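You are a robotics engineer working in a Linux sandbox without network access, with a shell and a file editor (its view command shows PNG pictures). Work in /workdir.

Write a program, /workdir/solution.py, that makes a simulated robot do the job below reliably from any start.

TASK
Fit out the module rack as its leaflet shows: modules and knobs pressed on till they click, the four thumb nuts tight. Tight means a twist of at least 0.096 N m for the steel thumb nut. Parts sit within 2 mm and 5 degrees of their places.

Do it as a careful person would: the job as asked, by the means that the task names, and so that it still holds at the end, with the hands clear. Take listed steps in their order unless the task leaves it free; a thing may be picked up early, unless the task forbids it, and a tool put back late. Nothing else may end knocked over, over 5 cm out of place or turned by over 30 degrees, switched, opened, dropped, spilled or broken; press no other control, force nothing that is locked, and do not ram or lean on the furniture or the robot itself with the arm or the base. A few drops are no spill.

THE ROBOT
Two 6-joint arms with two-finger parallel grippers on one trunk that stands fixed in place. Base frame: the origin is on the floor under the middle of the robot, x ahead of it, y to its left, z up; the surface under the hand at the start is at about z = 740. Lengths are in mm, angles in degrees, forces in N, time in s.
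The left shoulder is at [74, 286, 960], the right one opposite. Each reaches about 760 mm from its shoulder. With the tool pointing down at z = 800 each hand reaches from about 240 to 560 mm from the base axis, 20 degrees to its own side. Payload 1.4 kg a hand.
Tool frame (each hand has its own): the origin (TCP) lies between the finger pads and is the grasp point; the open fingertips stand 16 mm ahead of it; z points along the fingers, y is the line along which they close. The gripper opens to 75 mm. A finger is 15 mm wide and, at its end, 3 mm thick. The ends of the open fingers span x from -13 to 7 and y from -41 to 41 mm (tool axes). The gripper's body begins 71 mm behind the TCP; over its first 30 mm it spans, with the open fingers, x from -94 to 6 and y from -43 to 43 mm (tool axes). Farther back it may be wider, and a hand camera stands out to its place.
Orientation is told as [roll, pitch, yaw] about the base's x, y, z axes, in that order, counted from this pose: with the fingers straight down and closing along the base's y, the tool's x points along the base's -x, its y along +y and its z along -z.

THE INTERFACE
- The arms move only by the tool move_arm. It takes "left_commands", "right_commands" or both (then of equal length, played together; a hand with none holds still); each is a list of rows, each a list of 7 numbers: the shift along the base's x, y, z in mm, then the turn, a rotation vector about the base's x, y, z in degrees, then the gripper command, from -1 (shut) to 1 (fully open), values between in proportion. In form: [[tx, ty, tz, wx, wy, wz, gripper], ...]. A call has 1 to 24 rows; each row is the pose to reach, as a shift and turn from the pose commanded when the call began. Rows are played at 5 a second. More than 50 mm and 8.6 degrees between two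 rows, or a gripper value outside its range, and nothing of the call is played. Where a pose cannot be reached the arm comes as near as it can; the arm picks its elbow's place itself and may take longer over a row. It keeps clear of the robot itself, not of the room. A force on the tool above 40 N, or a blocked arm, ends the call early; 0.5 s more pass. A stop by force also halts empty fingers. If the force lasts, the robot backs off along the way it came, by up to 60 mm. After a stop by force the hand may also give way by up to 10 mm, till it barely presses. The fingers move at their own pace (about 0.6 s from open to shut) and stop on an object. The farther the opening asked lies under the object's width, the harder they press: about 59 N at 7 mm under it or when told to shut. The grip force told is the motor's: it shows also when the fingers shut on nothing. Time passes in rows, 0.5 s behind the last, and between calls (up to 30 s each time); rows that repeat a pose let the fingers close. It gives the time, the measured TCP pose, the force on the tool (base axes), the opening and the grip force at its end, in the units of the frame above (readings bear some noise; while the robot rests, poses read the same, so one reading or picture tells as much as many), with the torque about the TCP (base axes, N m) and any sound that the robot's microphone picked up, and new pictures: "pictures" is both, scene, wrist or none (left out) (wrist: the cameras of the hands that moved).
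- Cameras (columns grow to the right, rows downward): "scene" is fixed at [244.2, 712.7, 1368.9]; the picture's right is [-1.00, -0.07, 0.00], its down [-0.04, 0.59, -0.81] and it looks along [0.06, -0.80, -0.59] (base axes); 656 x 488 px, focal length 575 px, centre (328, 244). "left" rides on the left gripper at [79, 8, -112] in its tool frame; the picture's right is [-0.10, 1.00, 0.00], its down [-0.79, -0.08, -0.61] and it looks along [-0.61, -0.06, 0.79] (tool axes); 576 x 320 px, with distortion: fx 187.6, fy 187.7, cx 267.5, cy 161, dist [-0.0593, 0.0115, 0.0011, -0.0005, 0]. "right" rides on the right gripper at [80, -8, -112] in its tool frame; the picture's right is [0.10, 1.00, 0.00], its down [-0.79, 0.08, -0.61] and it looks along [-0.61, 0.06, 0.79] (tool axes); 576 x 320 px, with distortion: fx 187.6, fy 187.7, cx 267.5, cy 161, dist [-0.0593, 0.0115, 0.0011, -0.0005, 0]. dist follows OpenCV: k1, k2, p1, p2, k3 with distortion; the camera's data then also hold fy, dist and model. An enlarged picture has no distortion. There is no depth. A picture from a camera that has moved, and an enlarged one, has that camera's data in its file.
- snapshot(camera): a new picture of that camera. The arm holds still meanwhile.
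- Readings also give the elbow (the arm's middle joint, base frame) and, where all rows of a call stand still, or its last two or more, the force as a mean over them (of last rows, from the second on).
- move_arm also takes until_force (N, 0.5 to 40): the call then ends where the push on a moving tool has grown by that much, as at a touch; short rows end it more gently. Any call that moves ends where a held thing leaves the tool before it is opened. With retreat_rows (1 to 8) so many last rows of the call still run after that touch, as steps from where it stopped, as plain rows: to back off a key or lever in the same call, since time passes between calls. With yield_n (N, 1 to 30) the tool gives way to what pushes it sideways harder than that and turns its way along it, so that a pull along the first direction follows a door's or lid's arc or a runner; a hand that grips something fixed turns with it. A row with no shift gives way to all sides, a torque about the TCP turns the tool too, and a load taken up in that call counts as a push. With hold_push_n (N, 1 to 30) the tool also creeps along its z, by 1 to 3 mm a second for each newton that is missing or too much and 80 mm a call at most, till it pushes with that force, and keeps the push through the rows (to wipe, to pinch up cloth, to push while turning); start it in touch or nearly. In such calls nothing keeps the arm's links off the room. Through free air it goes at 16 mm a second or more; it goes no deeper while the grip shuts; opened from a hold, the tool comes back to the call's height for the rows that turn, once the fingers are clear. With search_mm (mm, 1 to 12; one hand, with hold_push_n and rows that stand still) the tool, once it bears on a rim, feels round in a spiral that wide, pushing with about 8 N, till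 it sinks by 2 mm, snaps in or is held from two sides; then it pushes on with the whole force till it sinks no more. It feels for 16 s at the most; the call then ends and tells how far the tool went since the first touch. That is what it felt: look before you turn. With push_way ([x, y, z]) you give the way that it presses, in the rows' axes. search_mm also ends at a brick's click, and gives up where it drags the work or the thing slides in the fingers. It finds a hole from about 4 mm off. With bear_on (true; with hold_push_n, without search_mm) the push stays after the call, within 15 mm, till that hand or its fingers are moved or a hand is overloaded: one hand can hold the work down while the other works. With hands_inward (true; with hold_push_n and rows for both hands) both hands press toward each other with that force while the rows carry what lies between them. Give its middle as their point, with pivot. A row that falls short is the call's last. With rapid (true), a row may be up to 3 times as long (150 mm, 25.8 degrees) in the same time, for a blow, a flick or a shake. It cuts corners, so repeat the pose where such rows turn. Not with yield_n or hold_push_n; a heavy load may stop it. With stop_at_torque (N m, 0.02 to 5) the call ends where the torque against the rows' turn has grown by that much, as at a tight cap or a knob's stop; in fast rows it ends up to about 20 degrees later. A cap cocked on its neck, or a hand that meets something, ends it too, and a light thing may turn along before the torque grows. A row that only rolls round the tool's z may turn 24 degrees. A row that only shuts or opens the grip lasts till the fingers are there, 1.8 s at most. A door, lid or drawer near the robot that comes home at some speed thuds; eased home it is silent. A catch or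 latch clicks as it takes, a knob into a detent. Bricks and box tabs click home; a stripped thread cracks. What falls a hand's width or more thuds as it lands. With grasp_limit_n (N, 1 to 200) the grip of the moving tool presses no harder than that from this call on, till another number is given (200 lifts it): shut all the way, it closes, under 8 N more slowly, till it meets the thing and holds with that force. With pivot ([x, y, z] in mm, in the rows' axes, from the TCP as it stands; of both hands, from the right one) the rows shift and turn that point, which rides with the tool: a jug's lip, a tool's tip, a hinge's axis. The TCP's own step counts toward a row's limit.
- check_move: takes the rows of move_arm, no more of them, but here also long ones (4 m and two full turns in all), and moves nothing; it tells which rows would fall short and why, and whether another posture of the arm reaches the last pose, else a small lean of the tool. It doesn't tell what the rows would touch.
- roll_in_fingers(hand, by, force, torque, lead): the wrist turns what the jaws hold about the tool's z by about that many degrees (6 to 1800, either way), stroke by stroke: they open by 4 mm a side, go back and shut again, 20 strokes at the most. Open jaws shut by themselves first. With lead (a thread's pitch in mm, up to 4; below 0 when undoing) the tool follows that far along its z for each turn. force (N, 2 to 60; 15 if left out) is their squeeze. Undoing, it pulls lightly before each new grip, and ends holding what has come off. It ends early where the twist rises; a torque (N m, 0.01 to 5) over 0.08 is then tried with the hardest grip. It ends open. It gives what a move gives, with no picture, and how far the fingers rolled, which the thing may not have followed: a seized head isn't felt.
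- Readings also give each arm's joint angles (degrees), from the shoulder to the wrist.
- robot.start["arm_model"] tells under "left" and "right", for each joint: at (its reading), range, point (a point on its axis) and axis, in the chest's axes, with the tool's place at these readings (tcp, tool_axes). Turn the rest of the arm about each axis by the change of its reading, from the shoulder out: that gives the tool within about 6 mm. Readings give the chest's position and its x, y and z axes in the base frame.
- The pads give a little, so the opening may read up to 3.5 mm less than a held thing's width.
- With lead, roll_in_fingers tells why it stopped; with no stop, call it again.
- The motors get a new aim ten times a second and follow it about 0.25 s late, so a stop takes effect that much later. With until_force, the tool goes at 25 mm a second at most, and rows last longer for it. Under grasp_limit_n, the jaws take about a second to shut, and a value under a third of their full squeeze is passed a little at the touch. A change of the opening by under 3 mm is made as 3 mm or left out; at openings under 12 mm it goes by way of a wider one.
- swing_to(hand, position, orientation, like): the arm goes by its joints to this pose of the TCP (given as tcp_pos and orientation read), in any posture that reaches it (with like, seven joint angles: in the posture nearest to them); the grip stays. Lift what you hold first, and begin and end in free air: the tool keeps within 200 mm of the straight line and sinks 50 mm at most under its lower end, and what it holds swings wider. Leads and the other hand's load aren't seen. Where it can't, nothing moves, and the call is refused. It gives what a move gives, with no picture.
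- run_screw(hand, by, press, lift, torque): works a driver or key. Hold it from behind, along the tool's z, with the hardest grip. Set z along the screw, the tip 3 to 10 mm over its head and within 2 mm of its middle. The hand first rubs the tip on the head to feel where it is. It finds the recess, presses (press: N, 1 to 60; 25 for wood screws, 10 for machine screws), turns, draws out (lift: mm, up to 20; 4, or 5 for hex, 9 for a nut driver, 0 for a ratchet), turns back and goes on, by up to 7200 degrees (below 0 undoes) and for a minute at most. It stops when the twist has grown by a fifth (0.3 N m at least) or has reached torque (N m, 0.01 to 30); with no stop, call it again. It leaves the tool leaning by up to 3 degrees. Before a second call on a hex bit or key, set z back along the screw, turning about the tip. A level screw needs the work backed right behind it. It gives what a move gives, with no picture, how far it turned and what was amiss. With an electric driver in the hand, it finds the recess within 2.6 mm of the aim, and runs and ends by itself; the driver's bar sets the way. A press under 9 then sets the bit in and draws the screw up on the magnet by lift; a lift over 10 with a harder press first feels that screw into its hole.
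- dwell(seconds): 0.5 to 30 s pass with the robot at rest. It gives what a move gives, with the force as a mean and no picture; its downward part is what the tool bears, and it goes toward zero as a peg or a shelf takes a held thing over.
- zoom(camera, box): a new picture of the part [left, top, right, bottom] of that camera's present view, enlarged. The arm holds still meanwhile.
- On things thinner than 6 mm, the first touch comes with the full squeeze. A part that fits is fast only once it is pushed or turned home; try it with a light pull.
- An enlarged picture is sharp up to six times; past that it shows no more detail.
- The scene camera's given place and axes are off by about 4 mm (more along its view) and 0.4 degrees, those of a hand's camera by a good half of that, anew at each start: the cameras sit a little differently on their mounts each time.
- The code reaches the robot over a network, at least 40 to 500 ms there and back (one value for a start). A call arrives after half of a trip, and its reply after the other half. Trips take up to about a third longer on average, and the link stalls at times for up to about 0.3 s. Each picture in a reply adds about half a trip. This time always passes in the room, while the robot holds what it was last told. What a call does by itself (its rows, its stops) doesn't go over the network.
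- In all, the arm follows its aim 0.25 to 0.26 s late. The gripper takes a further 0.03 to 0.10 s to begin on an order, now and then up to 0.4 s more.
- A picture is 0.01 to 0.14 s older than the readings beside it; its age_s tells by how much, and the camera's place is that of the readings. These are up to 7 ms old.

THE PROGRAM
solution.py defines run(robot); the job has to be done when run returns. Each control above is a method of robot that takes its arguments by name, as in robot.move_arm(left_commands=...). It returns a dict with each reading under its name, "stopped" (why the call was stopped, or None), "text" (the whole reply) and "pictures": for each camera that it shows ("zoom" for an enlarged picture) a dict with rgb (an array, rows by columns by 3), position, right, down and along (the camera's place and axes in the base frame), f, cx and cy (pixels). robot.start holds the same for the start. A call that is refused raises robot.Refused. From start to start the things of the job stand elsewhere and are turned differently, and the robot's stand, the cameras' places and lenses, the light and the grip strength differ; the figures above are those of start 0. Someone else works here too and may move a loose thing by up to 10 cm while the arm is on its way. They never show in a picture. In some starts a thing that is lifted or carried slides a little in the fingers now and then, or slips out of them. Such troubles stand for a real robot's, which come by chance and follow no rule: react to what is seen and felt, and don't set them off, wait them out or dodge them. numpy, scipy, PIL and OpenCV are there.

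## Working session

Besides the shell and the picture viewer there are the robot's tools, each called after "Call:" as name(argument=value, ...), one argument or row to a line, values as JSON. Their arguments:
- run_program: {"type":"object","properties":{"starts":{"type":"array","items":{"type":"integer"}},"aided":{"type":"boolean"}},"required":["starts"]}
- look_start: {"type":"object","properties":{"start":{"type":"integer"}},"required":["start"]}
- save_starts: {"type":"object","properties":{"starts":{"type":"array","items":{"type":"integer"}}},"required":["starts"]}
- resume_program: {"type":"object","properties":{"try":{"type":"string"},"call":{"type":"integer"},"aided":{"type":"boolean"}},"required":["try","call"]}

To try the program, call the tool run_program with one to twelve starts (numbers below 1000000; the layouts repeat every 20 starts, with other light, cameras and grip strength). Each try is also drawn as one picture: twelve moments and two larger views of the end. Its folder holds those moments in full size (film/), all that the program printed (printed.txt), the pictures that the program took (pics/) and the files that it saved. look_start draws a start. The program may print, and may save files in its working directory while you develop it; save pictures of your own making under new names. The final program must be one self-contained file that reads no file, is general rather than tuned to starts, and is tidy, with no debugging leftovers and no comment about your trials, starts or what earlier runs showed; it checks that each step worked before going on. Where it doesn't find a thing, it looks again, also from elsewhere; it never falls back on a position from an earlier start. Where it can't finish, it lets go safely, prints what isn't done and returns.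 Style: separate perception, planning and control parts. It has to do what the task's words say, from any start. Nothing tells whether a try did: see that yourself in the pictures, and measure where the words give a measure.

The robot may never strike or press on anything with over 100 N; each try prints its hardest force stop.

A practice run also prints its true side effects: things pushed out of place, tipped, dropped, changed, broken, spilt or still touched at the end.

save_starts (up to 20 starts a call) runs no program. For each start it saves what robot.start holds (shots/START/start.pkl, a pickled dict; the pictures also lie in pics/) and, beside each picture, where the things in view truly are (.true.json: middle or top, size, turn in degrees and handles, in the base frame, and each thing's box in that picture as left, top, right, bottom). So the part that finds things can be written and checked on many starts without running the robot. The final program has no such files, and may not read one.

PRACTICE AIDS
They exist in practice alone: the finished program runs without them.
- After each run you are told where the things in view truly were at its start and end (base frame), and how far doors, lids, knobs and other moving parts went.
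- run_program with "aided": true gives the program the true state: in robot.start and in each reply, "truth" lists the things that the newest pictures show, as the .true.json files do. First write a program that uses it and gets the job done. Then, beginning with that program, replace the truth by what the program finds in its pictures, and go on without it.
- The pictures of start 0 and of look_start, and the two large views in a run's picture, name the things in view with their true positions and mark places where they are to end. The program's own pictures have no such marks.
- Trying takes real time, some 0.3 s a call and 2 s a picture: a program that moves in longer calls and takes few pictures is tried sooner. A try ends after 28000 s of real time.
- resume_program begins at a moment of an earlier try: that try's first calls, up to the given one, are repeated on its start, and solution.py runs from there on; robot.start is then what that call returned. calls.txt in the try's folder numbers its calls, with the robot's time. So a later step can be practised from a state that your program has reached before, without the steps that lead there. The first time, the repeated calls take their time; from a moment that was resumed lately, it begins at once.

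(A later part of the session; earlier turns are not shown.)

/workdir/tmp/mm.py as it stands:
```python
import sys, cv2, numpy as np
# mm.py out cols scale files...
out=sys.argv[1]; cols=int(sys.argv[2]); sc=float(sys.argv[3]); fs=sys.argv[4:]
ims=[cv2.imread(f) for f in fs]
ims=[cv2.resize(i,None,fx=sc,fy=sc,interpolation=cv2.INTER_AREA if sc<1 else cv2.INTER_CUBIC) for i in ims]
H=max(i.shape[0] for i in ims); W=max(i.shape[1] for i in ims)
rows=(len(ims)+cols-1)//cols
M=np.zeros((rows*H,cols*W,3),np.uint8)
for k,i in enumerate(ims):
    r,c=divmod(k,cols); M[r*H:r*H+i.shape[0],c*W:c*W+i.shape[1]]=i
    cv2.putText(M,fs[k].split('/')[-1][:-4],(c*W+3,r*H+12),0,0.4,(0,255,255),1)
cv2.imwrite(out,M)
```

Call:
run_program(
  starts=[1],
)

```text
start 1: the program ran to its end; ended at 87 s after 85 calls; force stops 0; side effects: none; picture: runs/004_start1/film.png
truly, at the start (base frame, mm): red module middle [471.0, -225.0, 786.0], turned -90.0 degrees; large red knob middle [356.0, -131.0, 758.0], turned 89.0 degrees; small red knob middle [311.0, -109.0, 758.0], turned 4.0 degrees; steel thumb nut middle [261.0, -27.0, 756.0], turned 92.0 degrees; blue module middle [471.0, 190.0, 786.0], turned -90.0 degrees; large blue knob middle [283.0, 202.0, 758.0], turned -172.0 degrees; small blue knob middle [342.0, -205.0, 758.0], turned 13.0 degrees; steel thumb nut middle [420.0, 143.0, 756.0], turned -105.0 degrees; yellow module middle [471.0, -150.0, 786.0], turned -90.0 degrees; large yellow knob middle [308.0, -17.0, 758.0], turned 152.0 degrees; small yellow knob middle [419.0, -102.0, 758.0], turned -37.0 degrees; steel thumb nut middle [358.0, -25.0, 756.0], turned -121.0 degrees; green module middle [471.0, 265.0, 786.0], turned -90.0 degrees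; large green knob middle [224.0, -140.0, 753.0], turned -50.0 degrees; small green knob middle [388.0, 335.0, 758.0], turned 6.0 degrees; steel thumb nut middle [324.0, -168.0, 756.0], turned -155.0 degrees
truly, at the end (base frame, mm): red module middle [471.0, -225.0, 786.0], turned -90.0 degrees; large red knob middle [356.0, -131.0, 758.0], turned 89.0 degrees; small red knob middle [311.0, -109.0, 758.0], turned 4.0 degrees; steel thumb nut middle [261.0, -27.0, 756.0], turned 92.0 degrees; blue module middle [471.0, 190.0, 786.0], turned -90.0 degrees; large blue knob middle [283.0, 202.0, 758.0], turned -172.0 degrees; small blue knob middle [342.0, -205.0, 758.0], turned 13.0 degrees; steel thumb nut middle [420.0, 143.0, 756.0], turned -105.0 degrees; yellow module middle [471.0, -150.0, 786.0], turned -90.0 degrees; large yellow knob middle [308.0, -17.0, 758.0], turned 152.0 degrees; small yellow knob middle [419.0, -102.0, 758.0], turned -37.0 degrees; steel thumb nut middle [358.0, -25.0, 756.0], turned -121.0 degrees; green module middle [471.0, 265.0, 786.0], turned -90.0 degrees; large green knob middle [224.0, -140.0, 753.0], turned -50.0 degrees; small green knob middle [388.0, 335.0, 758.0], turned 6.0 degrees; steel thumb nut middle [324.0, -168.0, 756.0], turned -155.0 degrees
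 103.6] F [7.2 6.5 0.4] M [-0.06, 0.07, -0.02] op 75.1 0.1
 r t=65.6 p [424.6  -8.7 875.4] err [-12.4 -10.2  -4.6] [  0.7   0.7 103.5] F [5.4 6.4 1.5] M [-0.04, -0.02, -0.01] op 75.1 0.0
 r t=66.7 p [423.4  -9.6 874.3] err [-13.6  -9.6  -5.7] [  0.7   0.9 103.5] F [-1.1  0.1 -0.7] M [-0.02, -0.01, -0.01] op 75.1 0.2
 r t=67.7 p [424.1 -10.  875.4] err [-12.9  -8.5  -4.6] [  0.7   0.7 103.5] F [ 9.4 11.1  0.9] M [-0.02, 0.04, -0.04] op 75.1 0.1
 r t=68.7 p [423.2 -11.3 875.4] err [-13.8  -8.3  -4.6] [  0.7   0.7 103.5] F [5.7 6.9 0.6] M [-0.05, 0.0, -0.02] op 75.1 0.1
 r t=69.7 p [423.2 -12.3 875.6] err [-13.8  -9.3  -5.9] [  0.7   0.9 103.5] F [ 0.9  1.7 -1.1] M [0.02, 0.03, -0.01] op 75.1 0.1
 r t=70.7 p [423.  -12.4 875.7] err [-14.   -9.4  -7.3] [  0.8   1.  103.5] F [-2.  -1.2 -1.9] M [0.01, -0.03, -0.03] op 75.1 0.0
 r t=71.7 p [423.3 -12.3 877.6] err [-13.7  -9.3  -6.9] [  0.7   0.9 103.5] F [-2.5 -1.8 -1.9] M [-0.02, -0.02, -0.03] op 75.1 0.1
 r t=72.7 p [423.6 -12.3 880. ] err [-13.4  -9.3  -6. ] [  0.7   0.7 103.5] F [-1.3 -2.  -1.8] M [0.02, -0.04, -0.01] op 75.1 0.2
 r t=73.7 p [423.5 -12.3 880.2] err [-13.5  -9.3  -7.3] [  0.7   0.7 103.5] F [ 0.2  0.6 -1.5] M [0.02, -0.05, -0.02] op 75.1 0.1
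 r t=74.7 p [422.5 -12.6 882.4] err [-14.5  -9.6  -6.6] [  0.8   1.  103.6] F [-7.1 -5.9 -2.5] M [0.02, -0.1, -0.01] op 75.1 0.0
 r t=75.6 p [423.6 -12.3 883.3] err [-13.4  -9.3  -4.2] [  0.7   0.7 103.5] F [ 2.   2.  -1.1] M [-0.04, -0.01, -0.04] op 75.1 0.0
 r t=76.6 p [424.3 -11.8 883.2] err [-12.7  -8.8  -2.8] [  0.7   0.5 103.5] F [2.8 3.7 0.1] M [0.0, 0.02, -0.04] op 75.1 0.1
 r t=77.6 p [424.2 -11.8 880.4] err [-12.8  -8.8  -4.1] [  0.8   0.6 103.5] F [5.4 6.1 1.6] M [-0.04, 0.03, 0.0] op 75.1 0.0
 r t=78.6 p [423.6 -12.2 878.4] err [-13.4  -9.2  -4.6] [  0.7   0.7 103.5] F [ 2.2  2.2 -0.4] M [0.0, 0.01, -0.04] op 75.1 0.0
 r t=79.6 p [423.9 -12.2 878.2] err [-13.1  -9.2  -3.3] [  0.8   0.6 103.5] F [0.5 1.6 0.9] M [-0.04, 0.05, -0.04] op 75.1 0.0
 r t=80.6 p [424.3 -11.5 878. ] err [-12.7  -8.5  -2. ] [  0.6   0.4 103.5] F [4.3 4.4 1.8] M [-0.07, 0.05, -0.02] op 75.1 0.0
 r t=81.7 p [423.9 -12.  876. ] err [-13.1  -9.   -2.5] [  0.8   0.6 103.5] F [-0.5  1.   0.2] M [-0.03, 0.02, -0.07] op 75.1 0.0
 r t=82.7 p [424.3 -11.3 876. ] err [-12.7  -8.3  -1. ] [  0.7   0.3 103.5] F [3.7 2.8 0.4] M [-0.03, 0.06, -0.01] op 75.1 0.1
 r t=86.7 p [424.3 -11.4 876. ] err [-12.7  -8.4  -1. ] [  0.7   0.3 103.5] F [2.4 3.  0.6] M [-0.03, 0.03, -0.01] op 75.1 0.0
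```

```bash
cd /workdir; cat runs/004*/printed.txt | head -c 7000
```

```text
 l t=2.7 p [245.8 446.5 998.6] err [-4.2 -3.5 -1.4] [-0.   0.8  0.1] F [-4.  -2.5 -3.1] M [0.01, 0.05, 0.02] op 75.1 0.1
clock: 2.7
left_tcp_pos: [245.8, 446.5, 998.6]
left_orientation: [0.0, 0.8, 0.1]
left_contact_force: [-4.0, -2.5, -3.1]
left_moment: [0.01, 0.05, 0.02]
left_opening: 75.1
left_grip_force: 0.1
left_joint angles: [-32.2, 0.8, 0.0, 99.8, 80.1, 90.4, -32.2]
left_elbow: [80.0, 313.0, 1224.1]
right_tcp_pos: [301.0, -143.5, 991.4]
right_orientation: [0.7, -0.3, 0.2]
right_contact_force: [-0.2, 1.1, -0.3]
right_moment: [0.0, 0.0, 0.02]
right_opening: 75.1
right_grip_force: 0.0
right_joint angles: [28.6, 11.1, 0.0, 89.7, 78.6, 89.6, 28.3]
right_elbow: [122.0, -266.1, 1219.0]
left joints allow a turn about the tool's z of: [80.0, -160.0]
chest position: [-0.0, -0.0, 960.1]
chest axes: [[1.0, 0.0, 0.0], [0.0, 1.0, 0.0], [0.0, 0.0, 1.0]]
{'stopped': None, 'text': 'right hand would fall short: row 1 (row 1: joint 4 at its end (1 is at the shoulder); short by 269.0 mm and 0.0 degrees; no clear posture reaches the last pose from here)', 'right hand would fall short': 'row 1 (row 1: joint 4 at its end (1 is at the shoulder); short by 269.0 mm and 0.0 degrees; no clear posture reaches the last pose from here)', 'pictures': {}}
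0 0 r t=4.5 p [379.1 -52.2 951.4] err [-0.9 -2.2  1.4] [ 0.8 -0.5 -0.1] F [-7.1 -5.  -3. ] M [0.09, -0.03, 0.03] op 75.1 0.1
30 0 r t=7.2 p [380.9 -49.6 905.5] err [0.9 0.4 5.5] [ 0.6 -0.4 -0.9] F [0.9 0.4 0.6] M [0.02, 0.07, -0.04] op 75.1 0.2
0 0 r t=9.8 p [458.   17.  889.7] err [18.  17.   9.7] [ 5.8 -8.6  5.1] F [-13.   -9.2  -4.5] M [0.65, -0.88, 0.08] op 75.1 0.0
0 25 r t=12.2 p [428.9  -9.2 874.9] err [-11.1  -9.2  -5.1] [-2.5  1.6  4.3] F [ 7.2  6.  -0.5] M [0.0, 0.13, 0.02] op 75.1 0.0
60 0 r t=16.0 p [463.6  17.2 888.7] err [23.6 17.2  8.7] [ 7.3 -9.3  3.8] F [ 0.1  0.  -1.5] M [0.61, -0.82, -0.06] op 75.1 0.0
90 0 r t=18.8 p [436.7  -4.2 876.6] err [-3.3 -4.2 -3.4] [ 0.9 -0.9  3.7] F [ 3.4  3.2 -0.2] M [0.12, -0.14, -0.12] op 75.1 0.1
-40 0 r t=21.5 p [458.7  15.4 872.4] err [18.7 15.4 -7.6] [ -2.1 -10.9 104.3] F [-8.3 -7.7 -6.2] M [0.79, -0.94, 0.03] op 75.1 0.2
0 0 r t=24.3 p [ 386.3 -159.6  882.3] err [-13.7  -9.6   2.3] [  0.6   1.1 103.5] F [ 5.3  5.2 -0.3] M [-0.07, 0.04, -0.03] op 75.1 0.1
0 -20 r t=26.5 p [ 388.4 -159.7  884.7] err [-11.6  -9.7   4.7] [35.1 -0.9 97.4] F [-8.5 -2.3 -0.5] M [-0.04, -0.14, -0.03] op 75.1 0.0
0 35 r t=29.7 p [ 389.8 -159.3  899.5] err [-10.2  -9.3  -0.5] [-58.5   0.4  85.7] F [ 4.5  2.9 -0.3] M [-0.02, 0.14, -0.01] op 75.1 0.1
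0 0 r t=32.3 p [ 290.1 -161.9  851.6] err [ -9.9 -11.9   1.6] [  0.1  -0.6 103.9] F [-3.6 -2.9 -1. ] M [0.0, -0.07, 0.07] op 75.1 0.1
0 0 r t=35.0 p [290.4  40.8 854.5] err [-9.6 -9.2  4.5] [  0.8  -1.1 103.6] F [-3.8 -7.7 -0.3] M [0.03, -0.01, 0.04] op 75.1 0.0
0 0 r t=38.1 p [ 447.4 -159.9  864.5] err [-12.6  -9.9   4.5] [ -0.3  -0.8 103.5] F [-7.6 -3.  -0.6] M [-0.02, -0.04, -0.11] op 75.1 0.1
1.90 times; it has an f, cx and cy of its own dict_keys(['stopped', 'text', '1.90 times; it has an f, cx and cy of its own', 'pictures']) (320, 576, 3)
 r t=41.6 p [432.5  -7.6 884.1] err [-9.  -7.6  4.1] [  0.4  -0.9 104. ] F [-9.8 -9.1 -2.8] M [0.04, -0.07, 0.09] op 75.1 0.1
 r t=42.6 p [433.2  -8.8 884.2] err [-9.8 -8.8  4.2] [  0.5  -0.8 103.8] F [-7.1 -6.3 -2.4] M [0.03, -0.04, 0.01] op 75.1 0.0
 r t=43.6 p [434.3  -9.4 884.7] err [-10.2  -9.4   4.7] [  0.5  -0.8 103.7] F [-10.6  -9.3  -2.1] M [0.02, -0.04, 0.03] op 75.1 0.0
 r t=44.6 p [434.6  -9.1 884.7] err [-11.4  -9.1   4.7] [  0.4  -0.9 103.7] F [-7.2 -5.1 -1.7] M [0.02, -0.01, 0.0] op 75.1 0.0
 r t=45.6 p [436.2  -8.4 885. ] err [-11.3  -8.4   5. ] [  0.4  -0.9 103.7] F [-8.1 -5.7 -2.3] M [0.02, -0.05, -0.04] op 75.1 0.1
 r t=46.6 p [436.8  -7.9 884.7] err [-12.2  -7.9   4.7] [  0.4  -0.9 103.7] F [-7.  -5.8 -2.1] M [0.0, -0.03, 0.01] op 75.1 0.0
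 r t=47.6 p [436.9  -6.9 885.1] err [-10.6  -6.9   5.1] [  0.4  -1.  103.7] F [5.7 5.9 1.7] M [-0.05, 0.05, 0.04] op 75.1 0.1
 r t=48.6 p [433.5 -10.2 877.4] err [-12.5 -10.2  -2.6] [  0.7   0.5 103.7] F [7.5 6.7 1.7] M [-0.05, 0.05, 0.04] op 75.1 0.0
 r t=49.7 p [432.2  -9.9 875.6] err [-12.3  -9.9  -4.4] [  0.7   0.7 103.8] F [5.7 4.8 0.4] M [-0.01, 0.0, 0.06] op 75.1 0.1
 r t=50.7 p [431.  -10.4 874.2] err [-12.  -10.4  -5.8] [  0.7   0.7 103.8] F [6.8 7.2 0.7] M [-0.05, 0.06, 0.02] op 75.1 0.1
 r t=51.7 p [429.7 -10.5 875. ] err [-11.8 -10.5  -5. ] [  0.7   0.9 103.8] F [6.8 5.8 1.1] M [0.0, 0.04, 0.04] op 75.1 0.2
 r t=52.7 p [429.  -11.1 875.6] err [-11.  -11.1  -4.4] [  0.8   0.8 103.8] F [7.  5.7 0.4] M [-0.07, 0.02, 0.06] op 75.1 0.0
 r t=53.7 p [428.2 -11.3 876.2] err [-10.3 -11.3  -3.8] [  0.7   0.7 103.8] F [6.7 6.3 1.1] M [-0.05, 0.06, 0.08] op 75.1 0.0
 r t=54.7 p [427.6 -11.5 876.5] err [ -9.4 -11.5  -3.5] [  0.7   0.7 103.7] F [9.2 8.5 1.2] M [0.01, 0.02, 0.01] op 75.1 0.0
 r t=55.7 p [426.4 -11.7 875.6] err [-10.6 -13.2  -4.4] [  0.8   1.  103.7] F [-1.8 -3.9 -1.1] M [-0.02, -0.04, 0.05] op 75.1 0.0
 r t=56.7 p [425.9 -10.8 875.9] err [-11.1 -13.8  -4.1] [  0.8   0.8 103.7] F [2.2 1.9 0.6] M [-0.03, 0.02, 0.07] op 75.1 0.0
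 r t=57.7 p [427.7  -7.4 881. ] err [ -9.3 -11.9   1. ] [  0.5  -0.3 103.7] F [-4.4 -5.4 -1.6] M [0.07, -0.06, 0.06] op 75.1 0.0
 r t=58.6 p [428.1  -5.2 884.9] err [ -8.9 -11.2   4.9] [  0.5  -0.8 103.7] F [-5.7 -6.6 -0.9] M [0.05, -0.01, 0.05] op 75.1 0.1
 r t=59.6 p [427.7  -4.1 885.7] err [ -9.3 -11.6   5.7] [  0.5  -0.8 103.7] F [-6.  -5.2 -1.2] M [0.0, -0.03, 0.05] op 75.1 0.2
 r t=60.7 p [427.9  -2.7 885.2] err [ -9.1 -11.7   5.2] [  0.4  -0.9 103.7] F [-6.5 -7.2 -1.4] M [0.02, -0.04, 0.02] op 75.1 0.1
 r t=61.7 p [428.3  -2.7 885.2] err [ -8.7 -10.2   5.2] [  0.4  -0.9 103.7] F [-4.9 -4.2 -0.6] M [0.0, -0.01, 0.05] op 75.1 0.0
 r t=62.7 p [427.8  -4.1 883.7] err [ -9.2 -10.1   3.7] [  0.6  -0.6 103.7] F [5.6 6.6 2.3] M [-0.03, -0.02, 0.0] op 75.1 0.2
 r t=63.6 p [425.3  -6.2 877.8] err [-11.7 -10.7  -2.2] [  0.7   0.5 103.7] F [7.7 6.3 0.4] M [-0.02, 0.04, 0.04] op 75.1 0.0
 r t=64.6 p [424.9  -7.7 875.4] err [-12.1 -10.7  -4.6] [  0.7   0.7 103.6] F [7.2 6.5 0.4] M [-0.06, 0.07, -0.02] op 75.1 0.1
 r t=65.6 p [424.6  -8.7 875.4] err [-12.4 -10.2  -4.6] [  0.7   0.7 103.5] F [5.4 6.4 1.5] M [-0.04, -0.02, -0.01] op 75.1 0.0
 r t=66.7 p [423.4  -9.6 874.3] err [-13.6  -9.6  -5.7] [  0.7   0.9 103.5] F [-1.1  0.1 -0.7] M [-0.02, -0.01, -0.01] op 75.1 0.2
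 r t=67.7 p [424.1 -10.  875.4] err [-12.9  -8.5  -4.6] [  0.7   0.7 103.5] F [ 9.4 11.1  0.9] M [-0.02, 0.04, -0.04] op 75.1 0.1
 r t=68.7 p [423.2 -11.3 875.4] err [-13.8  -8.3  -4.6] [  0.7   0.7 103.5] F [5.7 6.9 0.6] M [-0.05, 0.0, -0.02] op 75.1 0.1
 r t=69.7 p [423.2 -12.3 875.6] err [-13.8  -9.3  -5.9] [  0.7   0.9 103.5] F [ 0.9  1.7 -1.1] M [0.02, 0.03, -0.01] op 75.1 0.1
 r t=70.7 p [423.  -12.4 875.7] err [-14.   -9.4  -7.3] [  0.8   1.  103.5] F [-2.  -1.2 -1.9] M [0.01, -0.03, -0.03] op 75.1 0.0
 r t=71.7 p [423.3 -12.3 877.6] err [-13.7  -9.3  -6.9] [  0.7   0.9 103.5] 
```

```bash
cd /workdir; python3 - <<'E'
import pickle,glob
L=pickle.load(open(glob.glob('runs/004*/log.pkl')[0],'rb'))
std=set(L[1][2].keys())
for e in L:
    ex={k:v for k,v in e[2].items() if k not in std and e[0]=='move_arm'}
    if ex: print(e[0],ex)
E
P=runs/004_start1/pics; ls $P | head -60 | tr '\n' ' '; python3 tmp/mm.py tmp/a.png 2 1 $P/001*.png $P/002*.png $P/003*.png $P/004*.png $P/007*.png $P/008*.png $P/011*.png $P/012*.png
```

```text
move_arm {"right joints allow a turn about the tool's z of": [80.0, -160.0]}
move_arm {"right joints allow a turn about the tool's z of": [110.0, -130.0]}
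move_arm {'right hand out of reach, approached as far as the arm can': 'row 5 (row 5: joint 4 at its end (1 is at the shoulder); short by 12.0 mm and 4.0 degrees)', "right joints allow a turn about the tool's z of": [80.0, 0.0]}
move_arm {"right joints allow a turn about the tool's z of": [80.0, -160.0]}
move_arm {"right joints allow a turn about the tool's z of": [0.0, -90.0]}
move_arm {"right joints allow a turn about the tool's z of": [20.0, -60.0]}
move_arm {'right hand out of reach, approached as far as the arm can': 'row 5 (row 5: joint 4 at its end (1 is at the shoulder); short by 2.0 mm and 3.0 degrees)', "right joints allow a turn about the tool's z of": [10.0, -90.0]}
move_arm {"right joints allow a turn about the tool's z of": [200.0, -40.0]}
move_arm {"right joints allow a turn about the tool's z of": [200.0, -30.0]}
move_arm {"right joints allow a turn about the tool's z of": [200.0, -40.0]}
move_arm {"right joints allow a turn about the tool's z of": [190.0, -50.0]}
move_arm {"right joints allow a turn about the tool's z of": [170.0, -70.0]}
move_arm {"right joints allow a turn about the tool's z of": [200.0, -30.0]}
move_arm {"right joints allow a turn about the tool's z of": [30.0, -50.0]}
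move_arm {"right joints allow a turn about the tool's z of": [30.0, -50.0]}
move_arm {"right joints allow a turn about the tool's z of": [30.0, -50.0]}
move_arm {"right joints allow a turn about the tool's z of": [30.0, -50.0]}
move_arm {"right joints allow a turn about the tool's z of": [30.0, -50.0]}
move_arm {"right joints allow a turn about the tool's z of": [20.0, -50.0]}
move_arm {"right joints allow a turn about the tool's z of": [20.0, -50.0]}
move_arm {"right joints allow a turn about the tool's z of": [20.0, -50.0]}
move_arm {"right joints allow a turn about the tool's z of": [30.0, -50.0]}
move_arm {"right joints allow a turn about the tool's z of": [30.0, -50.0]}
move_arm {"right joints allow a turn about the tool's z of": [30.0, -50.0]}
move_arm {"right joints allow a turn about the tool's z of": [30.0, -50.0]}
move_arm {"right joints allow a turn about the tool's z of": [40.0, -50.0]}
move_arm {"right joints allow a turn about the tool's z of": [40.0, -50.0]}
move_arm {"right joints allow a turn about the tool's z of": [40.0, -50.0]}
move_arm {"right joints allow a turn about the tool's z of": [40.0, -50.0]}
move_arm {"right joints allow a turn about the tool's z of": [40.0, -50.0]}
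move_arm {"right joints allow a turn about the tool's z of": [40.0, -50.0]}
move_arm {"right joints allow a turn about the tool's z of": [30.0, -50.0]}
move_arm {"right joints allow a turn about the tool's z of": [30.0, -50.0]}
move_arm {"right joints allow a turn about the tool's z of": [30.0, -50.0]}
move_arm {"right joints allow a turn about the tool's z of": [30.0, -50.0]}
move_arm {"right joints allow a turn about the tool's z of": [30.0, -50.0]}
move_arm {"right joints allow a turn about the tool's z of": [40.0, -50.0]}
move_arm {"right joints allow a turn about the tool's z of": [40.0, -50.0]}
move_arm {"right joints allow a turn about the tool's z of": [40.0, -50.0]}
move_arm {"right joints allow a turn about the tool's z of": [50.0, -50.0]}
move_arm {"right joints allow a turn about the tool's z of": [180.0, -50.0]}
move_arm {"right joints allow a turn about the tool's z of": [180.0, -50.0]}
move_arm {"right joints allow a turn about the tool's z of": [180.0, -50.0]}
move_arm {"right joints allow a turn about the tool's z of": [50.0, -50.0]}
move_arm {"right joints allow a turn about the tool's z of": [50.0, -50.0]}
move_arm {"right joints allow a turn about the tool's z of": [40.0, -50.0]}
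move_arm {"right joints allow a turn about the tool's z of": [40.0, -50.0]}
move_arm {"right joints allow a turn about the tool's z of": [40.0, -50.0]}
move_arm {"right joints allow a turn about the tool's z of": [40.0, -50.0]}
move_arm {"right joints allow a turn about the tool's z of": [40.0, -50.0]}
move_arm {"right joints allow a turn about the tool's z of": [50.0, -50.0]}
move_arm {"right joints allow a turn about the tool's z of": [180.0, -50.0]}
move_arm {"right joints allow a turn about the tool's z of": [180.0, -50.0]}
move_arm {"right joints allow a turn about the tool's z of": [180.0, -50.0]}
move_arm {"right joints allow a turn about the tool's z of": [180.0, -50.0]}
move_arm {"right joints allow a turn about the tool's z of": [180.0, -50.0]}
000_left.json 000_left.png 000_right.json 000_right.png 000_scene.json 000_scene.png 004_right.json 004_right.png 005_zoom.json 005_zoom.png 008_right.json 008_right.png 009_zoom.json 009_zoom.png 011_right.json 011_right.png 012_zoom.json 012_zoom.png 015_right.json 015_right.png 016_zoom.json 016_zoom.png 019_right.json 019_right.png 020_zoom.json 020_zoom.png 022_right.json 022_right.png 023_zoom.json 023_zoom.png 026_right.json 026_right.png 027_zoom.json 027_zoom.png 029_right.json 029_right.png 030_zoom.json 030_zoom.png 033_right.json 033_right.png 034_zoom.json 034_zoom.png 036_right.json 036_right.png 037_zoom.json 037_zoom.png 040_right.json 040_right.png 041_zoom.json 041_zoom.png 043_right.json 043_right.png 044_zoom.json 044_zoom.png 047_right.json 047_right.png 048_zoom.json 048_zoom.png [ WARN:0@0.008] global loadsave.cpp:275 findDecoder imread_('runs/004_start1/pics/001*.png'): can't open/read file: check file path/integrity
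[ WARN:0@0.008] global loadsave.cpp:275 findDecoder imread_('runs/004_start1/pics/002*.png'): can't open/read file: check file path/integrity
[ WARN:0@0.008] global loadsave.cpp:275 findDecoder imread_('runs/004_start1/pics/003*.png'): can't open/read file: check file path/integrity
[ WARN:0@0.016] global loadsave.cpp:275 findDecoder imread_('runs/004_start1/pics/007*.png'): can't open/read file: check file path/integrity
Traceback (most recent call last):
  File "/workdir/tmp/mm.py", line 5, in <module>
    ims=[cv2.resize(i,None,fx=sc,fy=sc,interpolation=cv2.INTER_AREA if sc<1 else cv2.INTER_CUBIC) for i in ims]
         ~~~~~~~~~~^^^^^^^^^^^^^^^^^^^^^^^^^^^^^^^^^^^^^^^^^^^^^^^^^^^^^^^^^^^^^^^^^^^^^^^^^^^^^^
cv2.error: OpenCV(4.12.0) /io/opencv/modules/imgproc/src/resize.cpp:4208: error: (-215:Assertion failed) !ssize.empty() in function 'resize'
```

View /workdir/tmp/a.png

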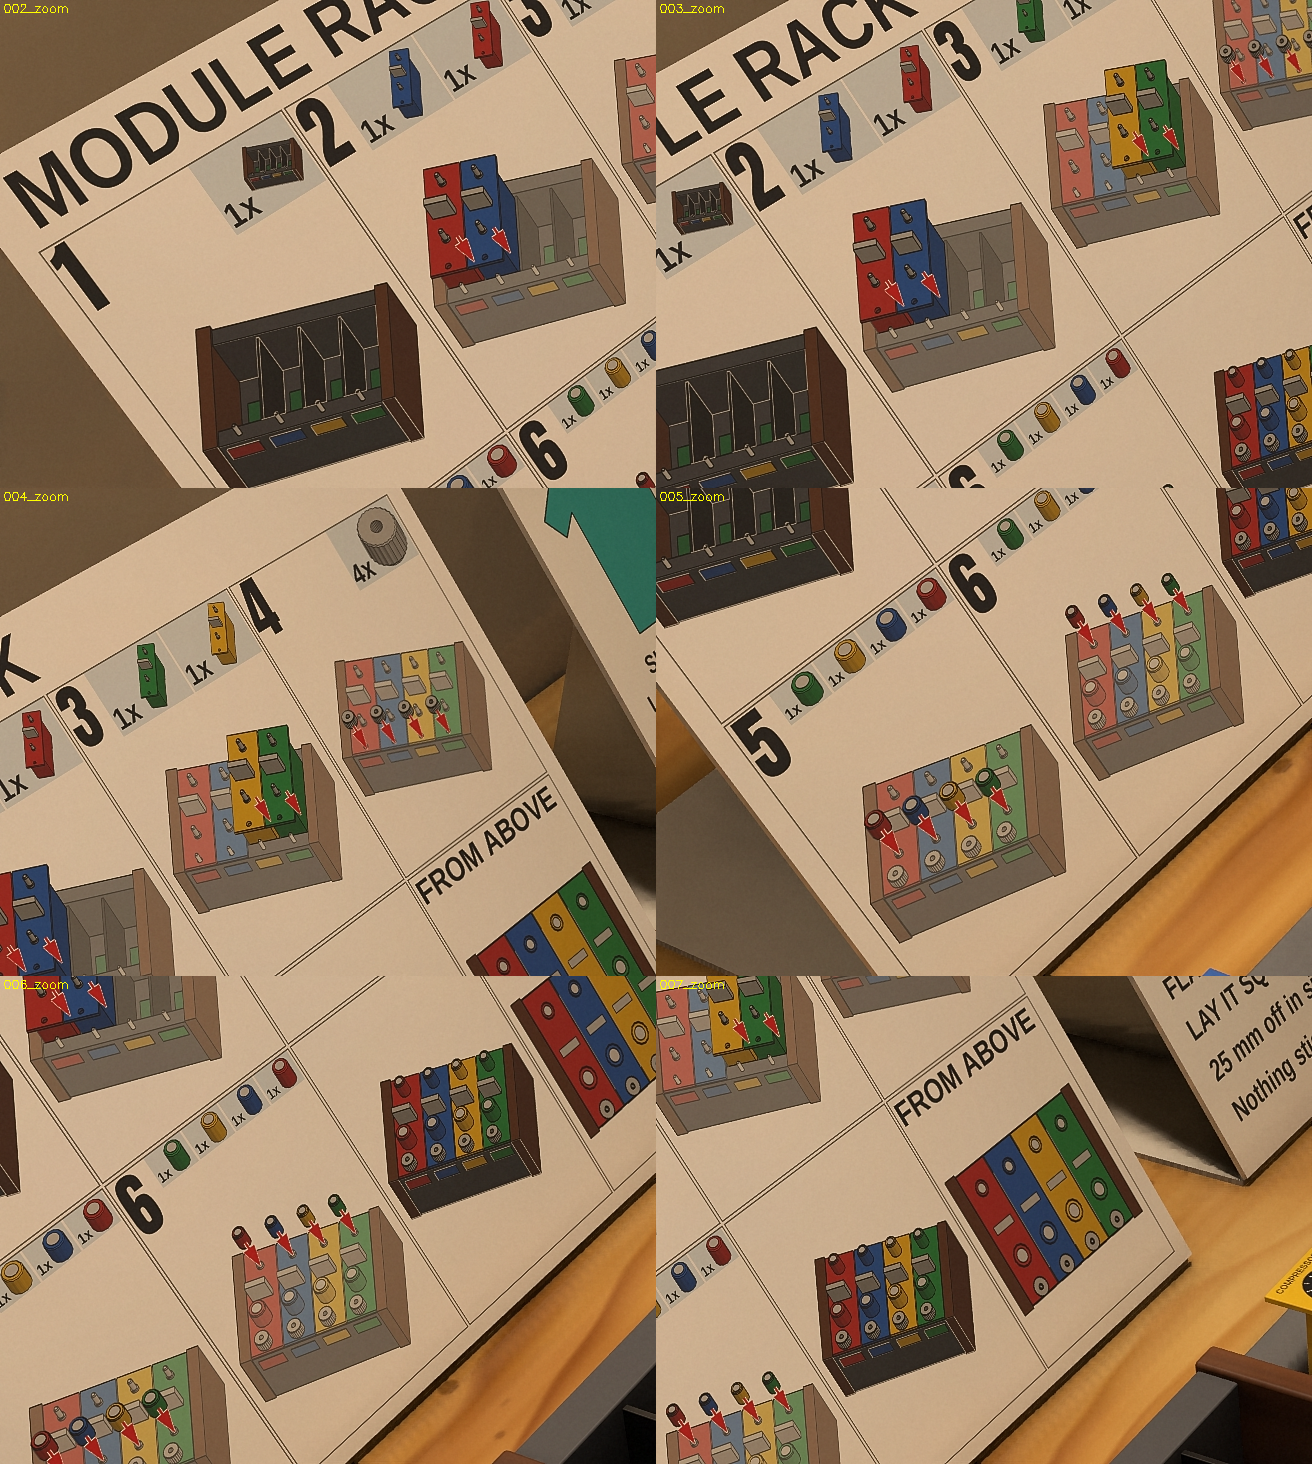

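```bash
cd /workdir; P=runs/004_start1/pics; python3 tmp/mm.py tmp/a.png 2 1 $P/004*.png $P/005*.png $P/008*.png $P/009*.png $P/015*.png $P/016*.png $P/022*.png $P/023*.png
```

```text
(no output)
```

View /workdir/tmp/a.png

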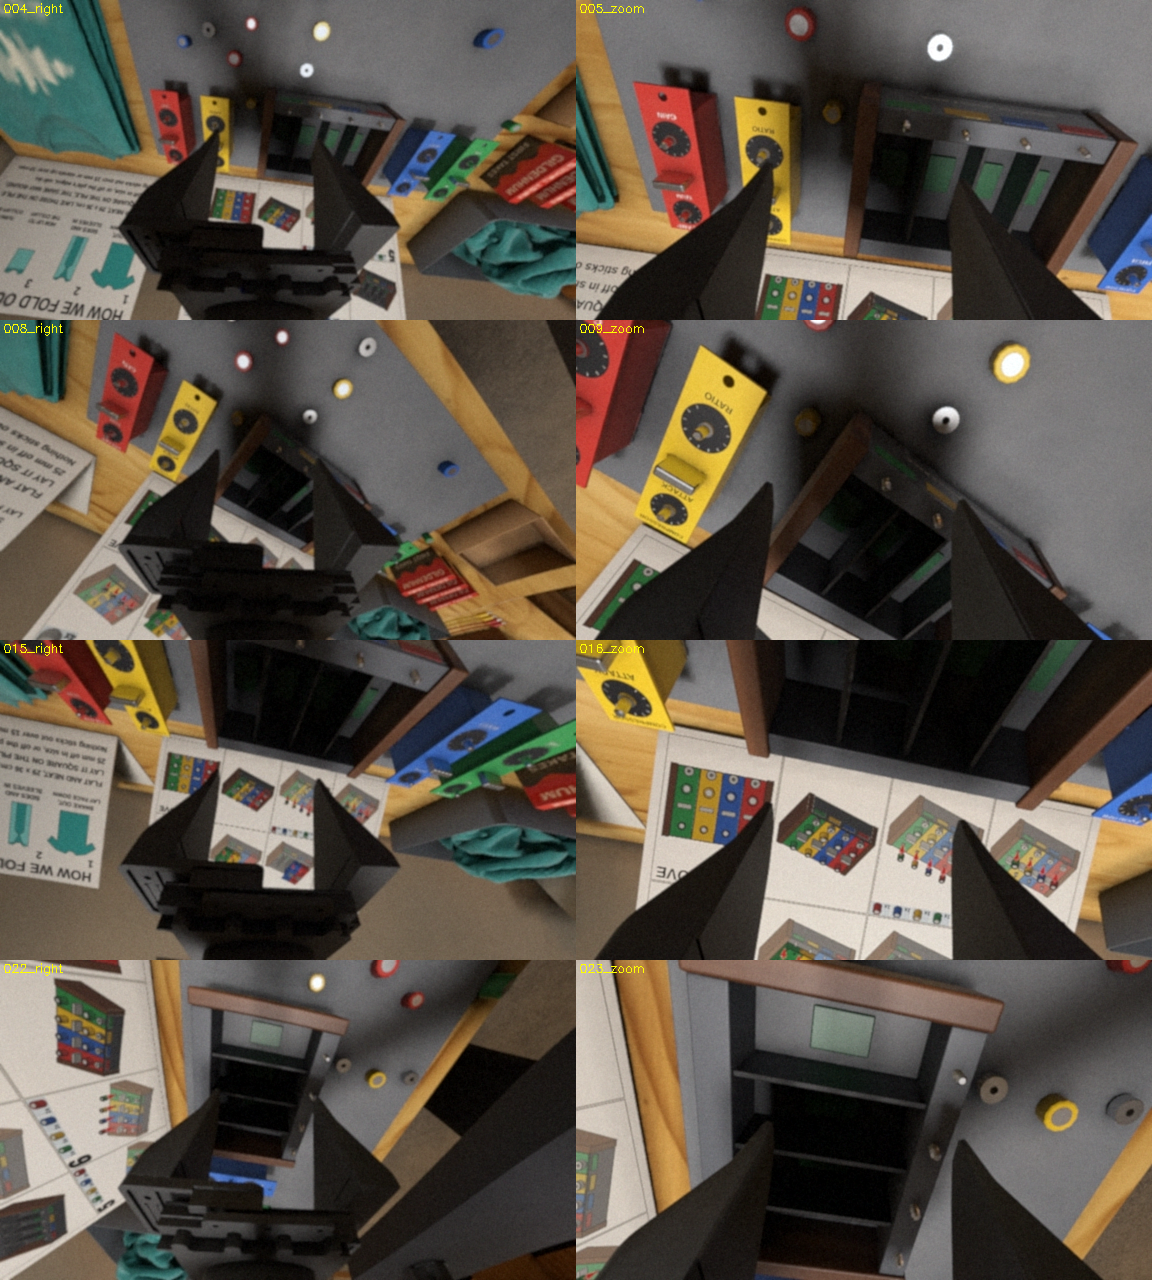

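```bash
cd /workdir; cat > src/x_base.py <<'E'
import numpy as np, cv2, pickle, time
from scipy.spatial.transform import Rotation as Ro
np.set_printoptions(precision=1,suppress=True,linewidth=200)
R0=np.diag([-1.,1,-1])
def rv(v): return Ro.from_rotvec(np.radians(v)).as_matrix()
def lg(R): return np.degrees(Ro.from_matrix(R).as_rotvec())
def ori(rpy): return Ro.from_euler('xyz',rpy,degrees=True).as_matrix()@R0
def tool(yaw=0,tilt=0,roll=0): return rv([0,0,yaw])@rv([0,-tilt,0])@rv([roll,0,0])@R0
RT=np.array([[0,0,1.],[0,1,0],[-1,0,0]])
BY={'left':300.,'right':-300.}
def fk(h,q):
    t=np.radians(q); a2=t[1]; a3=t[1]+t[2]; a4=a3+t[3]
    r=20+264*np.sin(a2)+245*np.cos(a3)+60*np.sin(a3)+74*np.cos(a4)
    z=960+264*np.cos(a2)-245*np.sin(a3)+60*np.cos(a3)-74*np.sin(a4)
    R=rv([0,0,q[0]])@rv([0,np.degrees(a4),0])@rv([0,0,q[4]])@rv([q[5],0,0])@RT
    W=np.array([60+r*np.cos(t[0]),BY[h]+r*np.sin(t[0]),z])
    return W+166.3*R[:,2]+44*R[:,0],R
def ik(h,p,R):
    W=p-166.3*R[:,2]-44*R[:,0]
    t1=np.arctan2(W[1]-BY[h],W[0]-60); M=rv([0,0,-np.degrees(t1)])@R@RT.T
    t5=np.arcsin(M[1,0]); ph=np.arctan2(-M[2,0],M[0,0]); t6=np.arctan2(-M[1,2],M[1,1])
    r=np.hypot(W[1]-BY[h],W[0]-60)-74*np.cos(ph)-20; z=W[2]+74*np.sin(ph)-960
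    L1,L2=264,np.hypot(245,60); c=(r*r+z*z-L1*L1-L2*L2)/(2*L1*L2)
    if c>1: return None
    e=np.arccos(c); t2=np.arctan2(r,z)-np.arctan2(L2*np.sin(e),L1+L2*np.cos(e)); t3=e+np.arctan2(60,245)-np.pi/2
    return np.degrees([t1,t2,t3,ph-t2-t3,t5,t6])
def okq(q): return q is not None and -58<q[2]<83 and abs(q[3])<86 and abs(q[4])<86 and abs(q[5])<116 and -86<q[1]<116
def qread(h,j):
    s=1 if h=='right' else -1
    return np.array([s*j[0],j[1],j[3]-90,j[4],-s*(j[5]-90),s*j[6]])
class Bot:
    def __init__(s,robot):
        s.r=robot; s.last=robot.start; s.log=[]; s.n=0
        s.cmd={h:s.pose(h) for h in ('left','right')}; s.grip={'left':1.,'right':1.}
        s.log.append(('start',{},s.strip(robot.start),0,dict(s.cmd)))
    def strip(s,r):
        d={k:v for k,v in r.items() if k!='pictures'}
        d['pictures']={c:{k:v for k,v in p.items() if k!='rgb'} for c,p in r.get('pictures',{}).items()}
        return d
    def pose(s,h): return np.array(s.last[h+'_tcp_pos']),ori(s.last[h+'_orientation'])
    def call(s,name,**kw):
        r=getattr(s.r,name)(**kw); s.n+=1
        if 'left_tcp_pos' in r: s.last=r
        s.log.append((name,kw,s.strip(r),s.n,dict(s.cmd)))
        return r
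    def save(s): pickle.dump(s.log,open('log.pkl','wb'))
    def play(s,h,poses,g=None,**kw):
        if g is not None: s.grip[h]=g
        for i in range(0,len(poses),24):
            p0,Rc=s.cmd[h]
            rows=[[float(x) for x in [*(p-p0),*lg(R@Rc.T),s.grip[h]]] for p,R in poses[i:i+24]]
            s.cmd[h]=poses[i:i+24][-1]
            r=s.call('move_arm',**{h+'_commands':rows},**kw)
            ex=[k for k in r if 'reach' in k]
            if r['stopped'] or ex:
                print('STOP',r['stopped'],[r[k] for k in ex]); s.cmd[h]=s.pose(h); break
        return r
    def go(s,h,p=None,R=None,g=None,step=40,astep=7,hold=0,**kw):
        p0,Rc=s.cmd[h]
        p=p0 if p is None else np.array(p,float); R=Rc if R is None else R
        d=p-p0; w=lg(R@Rc.T)
        n=max(1,int(np.ceil(max(np.linalg.norm(d)/step,np.linalg.norm(w)/astep))))
        return s.play(h,[(p0+d*k/n,rv(w*k/n)@Rc) for k in range(1,n+1)]+[(p,R)]*hold,g,**kw)
    def goq(s,h,q,g=None,**kw):
        q0=ik(h,*s.cmd[h]); n=1
        while True:
            P=[fk(h,q0+(q-q0)*k/n) for k in range(n+1)]
            if all(np.linalg.norm(a[0]-b[0])<45 and np.linalg.norm(lg(a[1]@b[1].T))<8 for a,b in zip(P,P[1:])): break
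            n+=1
        return s.play(h,P[1:],g,**kw)
    def goj(s,h,p,R,**kw):
        q=ik(h,np.array(p,float),R)
        if not okq(q): print('unreachable',p,q); return None
        return s.goq(h,q,**kw)
    def rel(s,h,d=(0,0,0),w=(0,0,0),**kw):
        p,R=s.cmd[h]; return s.go(h,p+np.array(d),rv(w)@R,**kw)
    def show(s,h,tag=''):
        p,R=s.pose(h); pc,Rc=s.cmd[h]
        print(tag,h[0],'t=%.1f'%s.last['clock'],'p',p,'err',p-pc,lg(R@Rc.T),'F',np.array(s.last[h+'_contact_force']),'M',s.last[h+'_moment'],'op',s.last[h+'_opening'],s.last[h+'_grip_force'])
    def zoom(s,cam,k,c=(267,161)):
        w,hh=(576/k,320/k) if cam!='scene' else (656/k,488/k)
        return s.call('zoom',camera=cam,box=[int(c[0]-w/2),int(c[1]-hh/2),int(c[0]+w/2),int(c[1]+hh/2)])
    def zs(s,P,k):
        c=s.r.start['pictures']['scene']; d=np.array(P)-c['position']; z=d@c['along']
        u=c['cx']+c['f']*(d@c['right'])/z; v=c['cy']+c['f']*(d@c['down'])/z
        return s.zoom('scene',k,(np.clip(u,328/k+1,655-328/k),np.clip(v,244/k+1,487-244/k)))
E
cat > src/x2.py <<'E'
def run(robot):
    b=Bot(robot); rng=np.random.default_rng(0)
    T={t['name']:np.array(t['centre']) for t in robot.start['truth']}
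    b0=T['blue module']
    try:
        b.goj('left',[150,560,1000],tool(60)); b.goj('right',[150,-560,1000],tool(-60))
        r=b.call('snapshot',camera='scene')
        T={t['name']:np.array(t['centre']) for t in r['truth']}
        rack=T.get('module rack'); print('RACK',rack,T.keys())
        if rack is None:
            up=[(n,T[n]) for n in T if 'module' in n and T[n][2]>780]
            n,c=up[0]; rack=c-[10,{'red':-245,'yellow':-170,'blue':170,'green':245}[n.split()[0]],0]
        b.zs(rack,1.8); b.zs(rack,3.5)
        for n in T:
            if n.endswith('module'): b.zs(T[n],6)
        for t in r['truth']:
            if t['tilt']>5 and 'module' not in t['name']: b.zs(t['centre'],6)
        for h in ('left','right'):
            s=1 if h=='left' else -1
            q=ik(h,np.array([380,s*200,950.]),tool(-s*20,10))
            b.goq(h,q)
            for k in range(25):
                b.goq(h,q+rng.normal(size=6)*rng.choice([.3,1,3])*[1,1,1,2,2,3])
            b.goj(h,[150,s*560,1000],tool(s*60))
    finally: b.save()
E
cat src/x_base.py src/x2.py > solution.py
```

```text
(no output)
```

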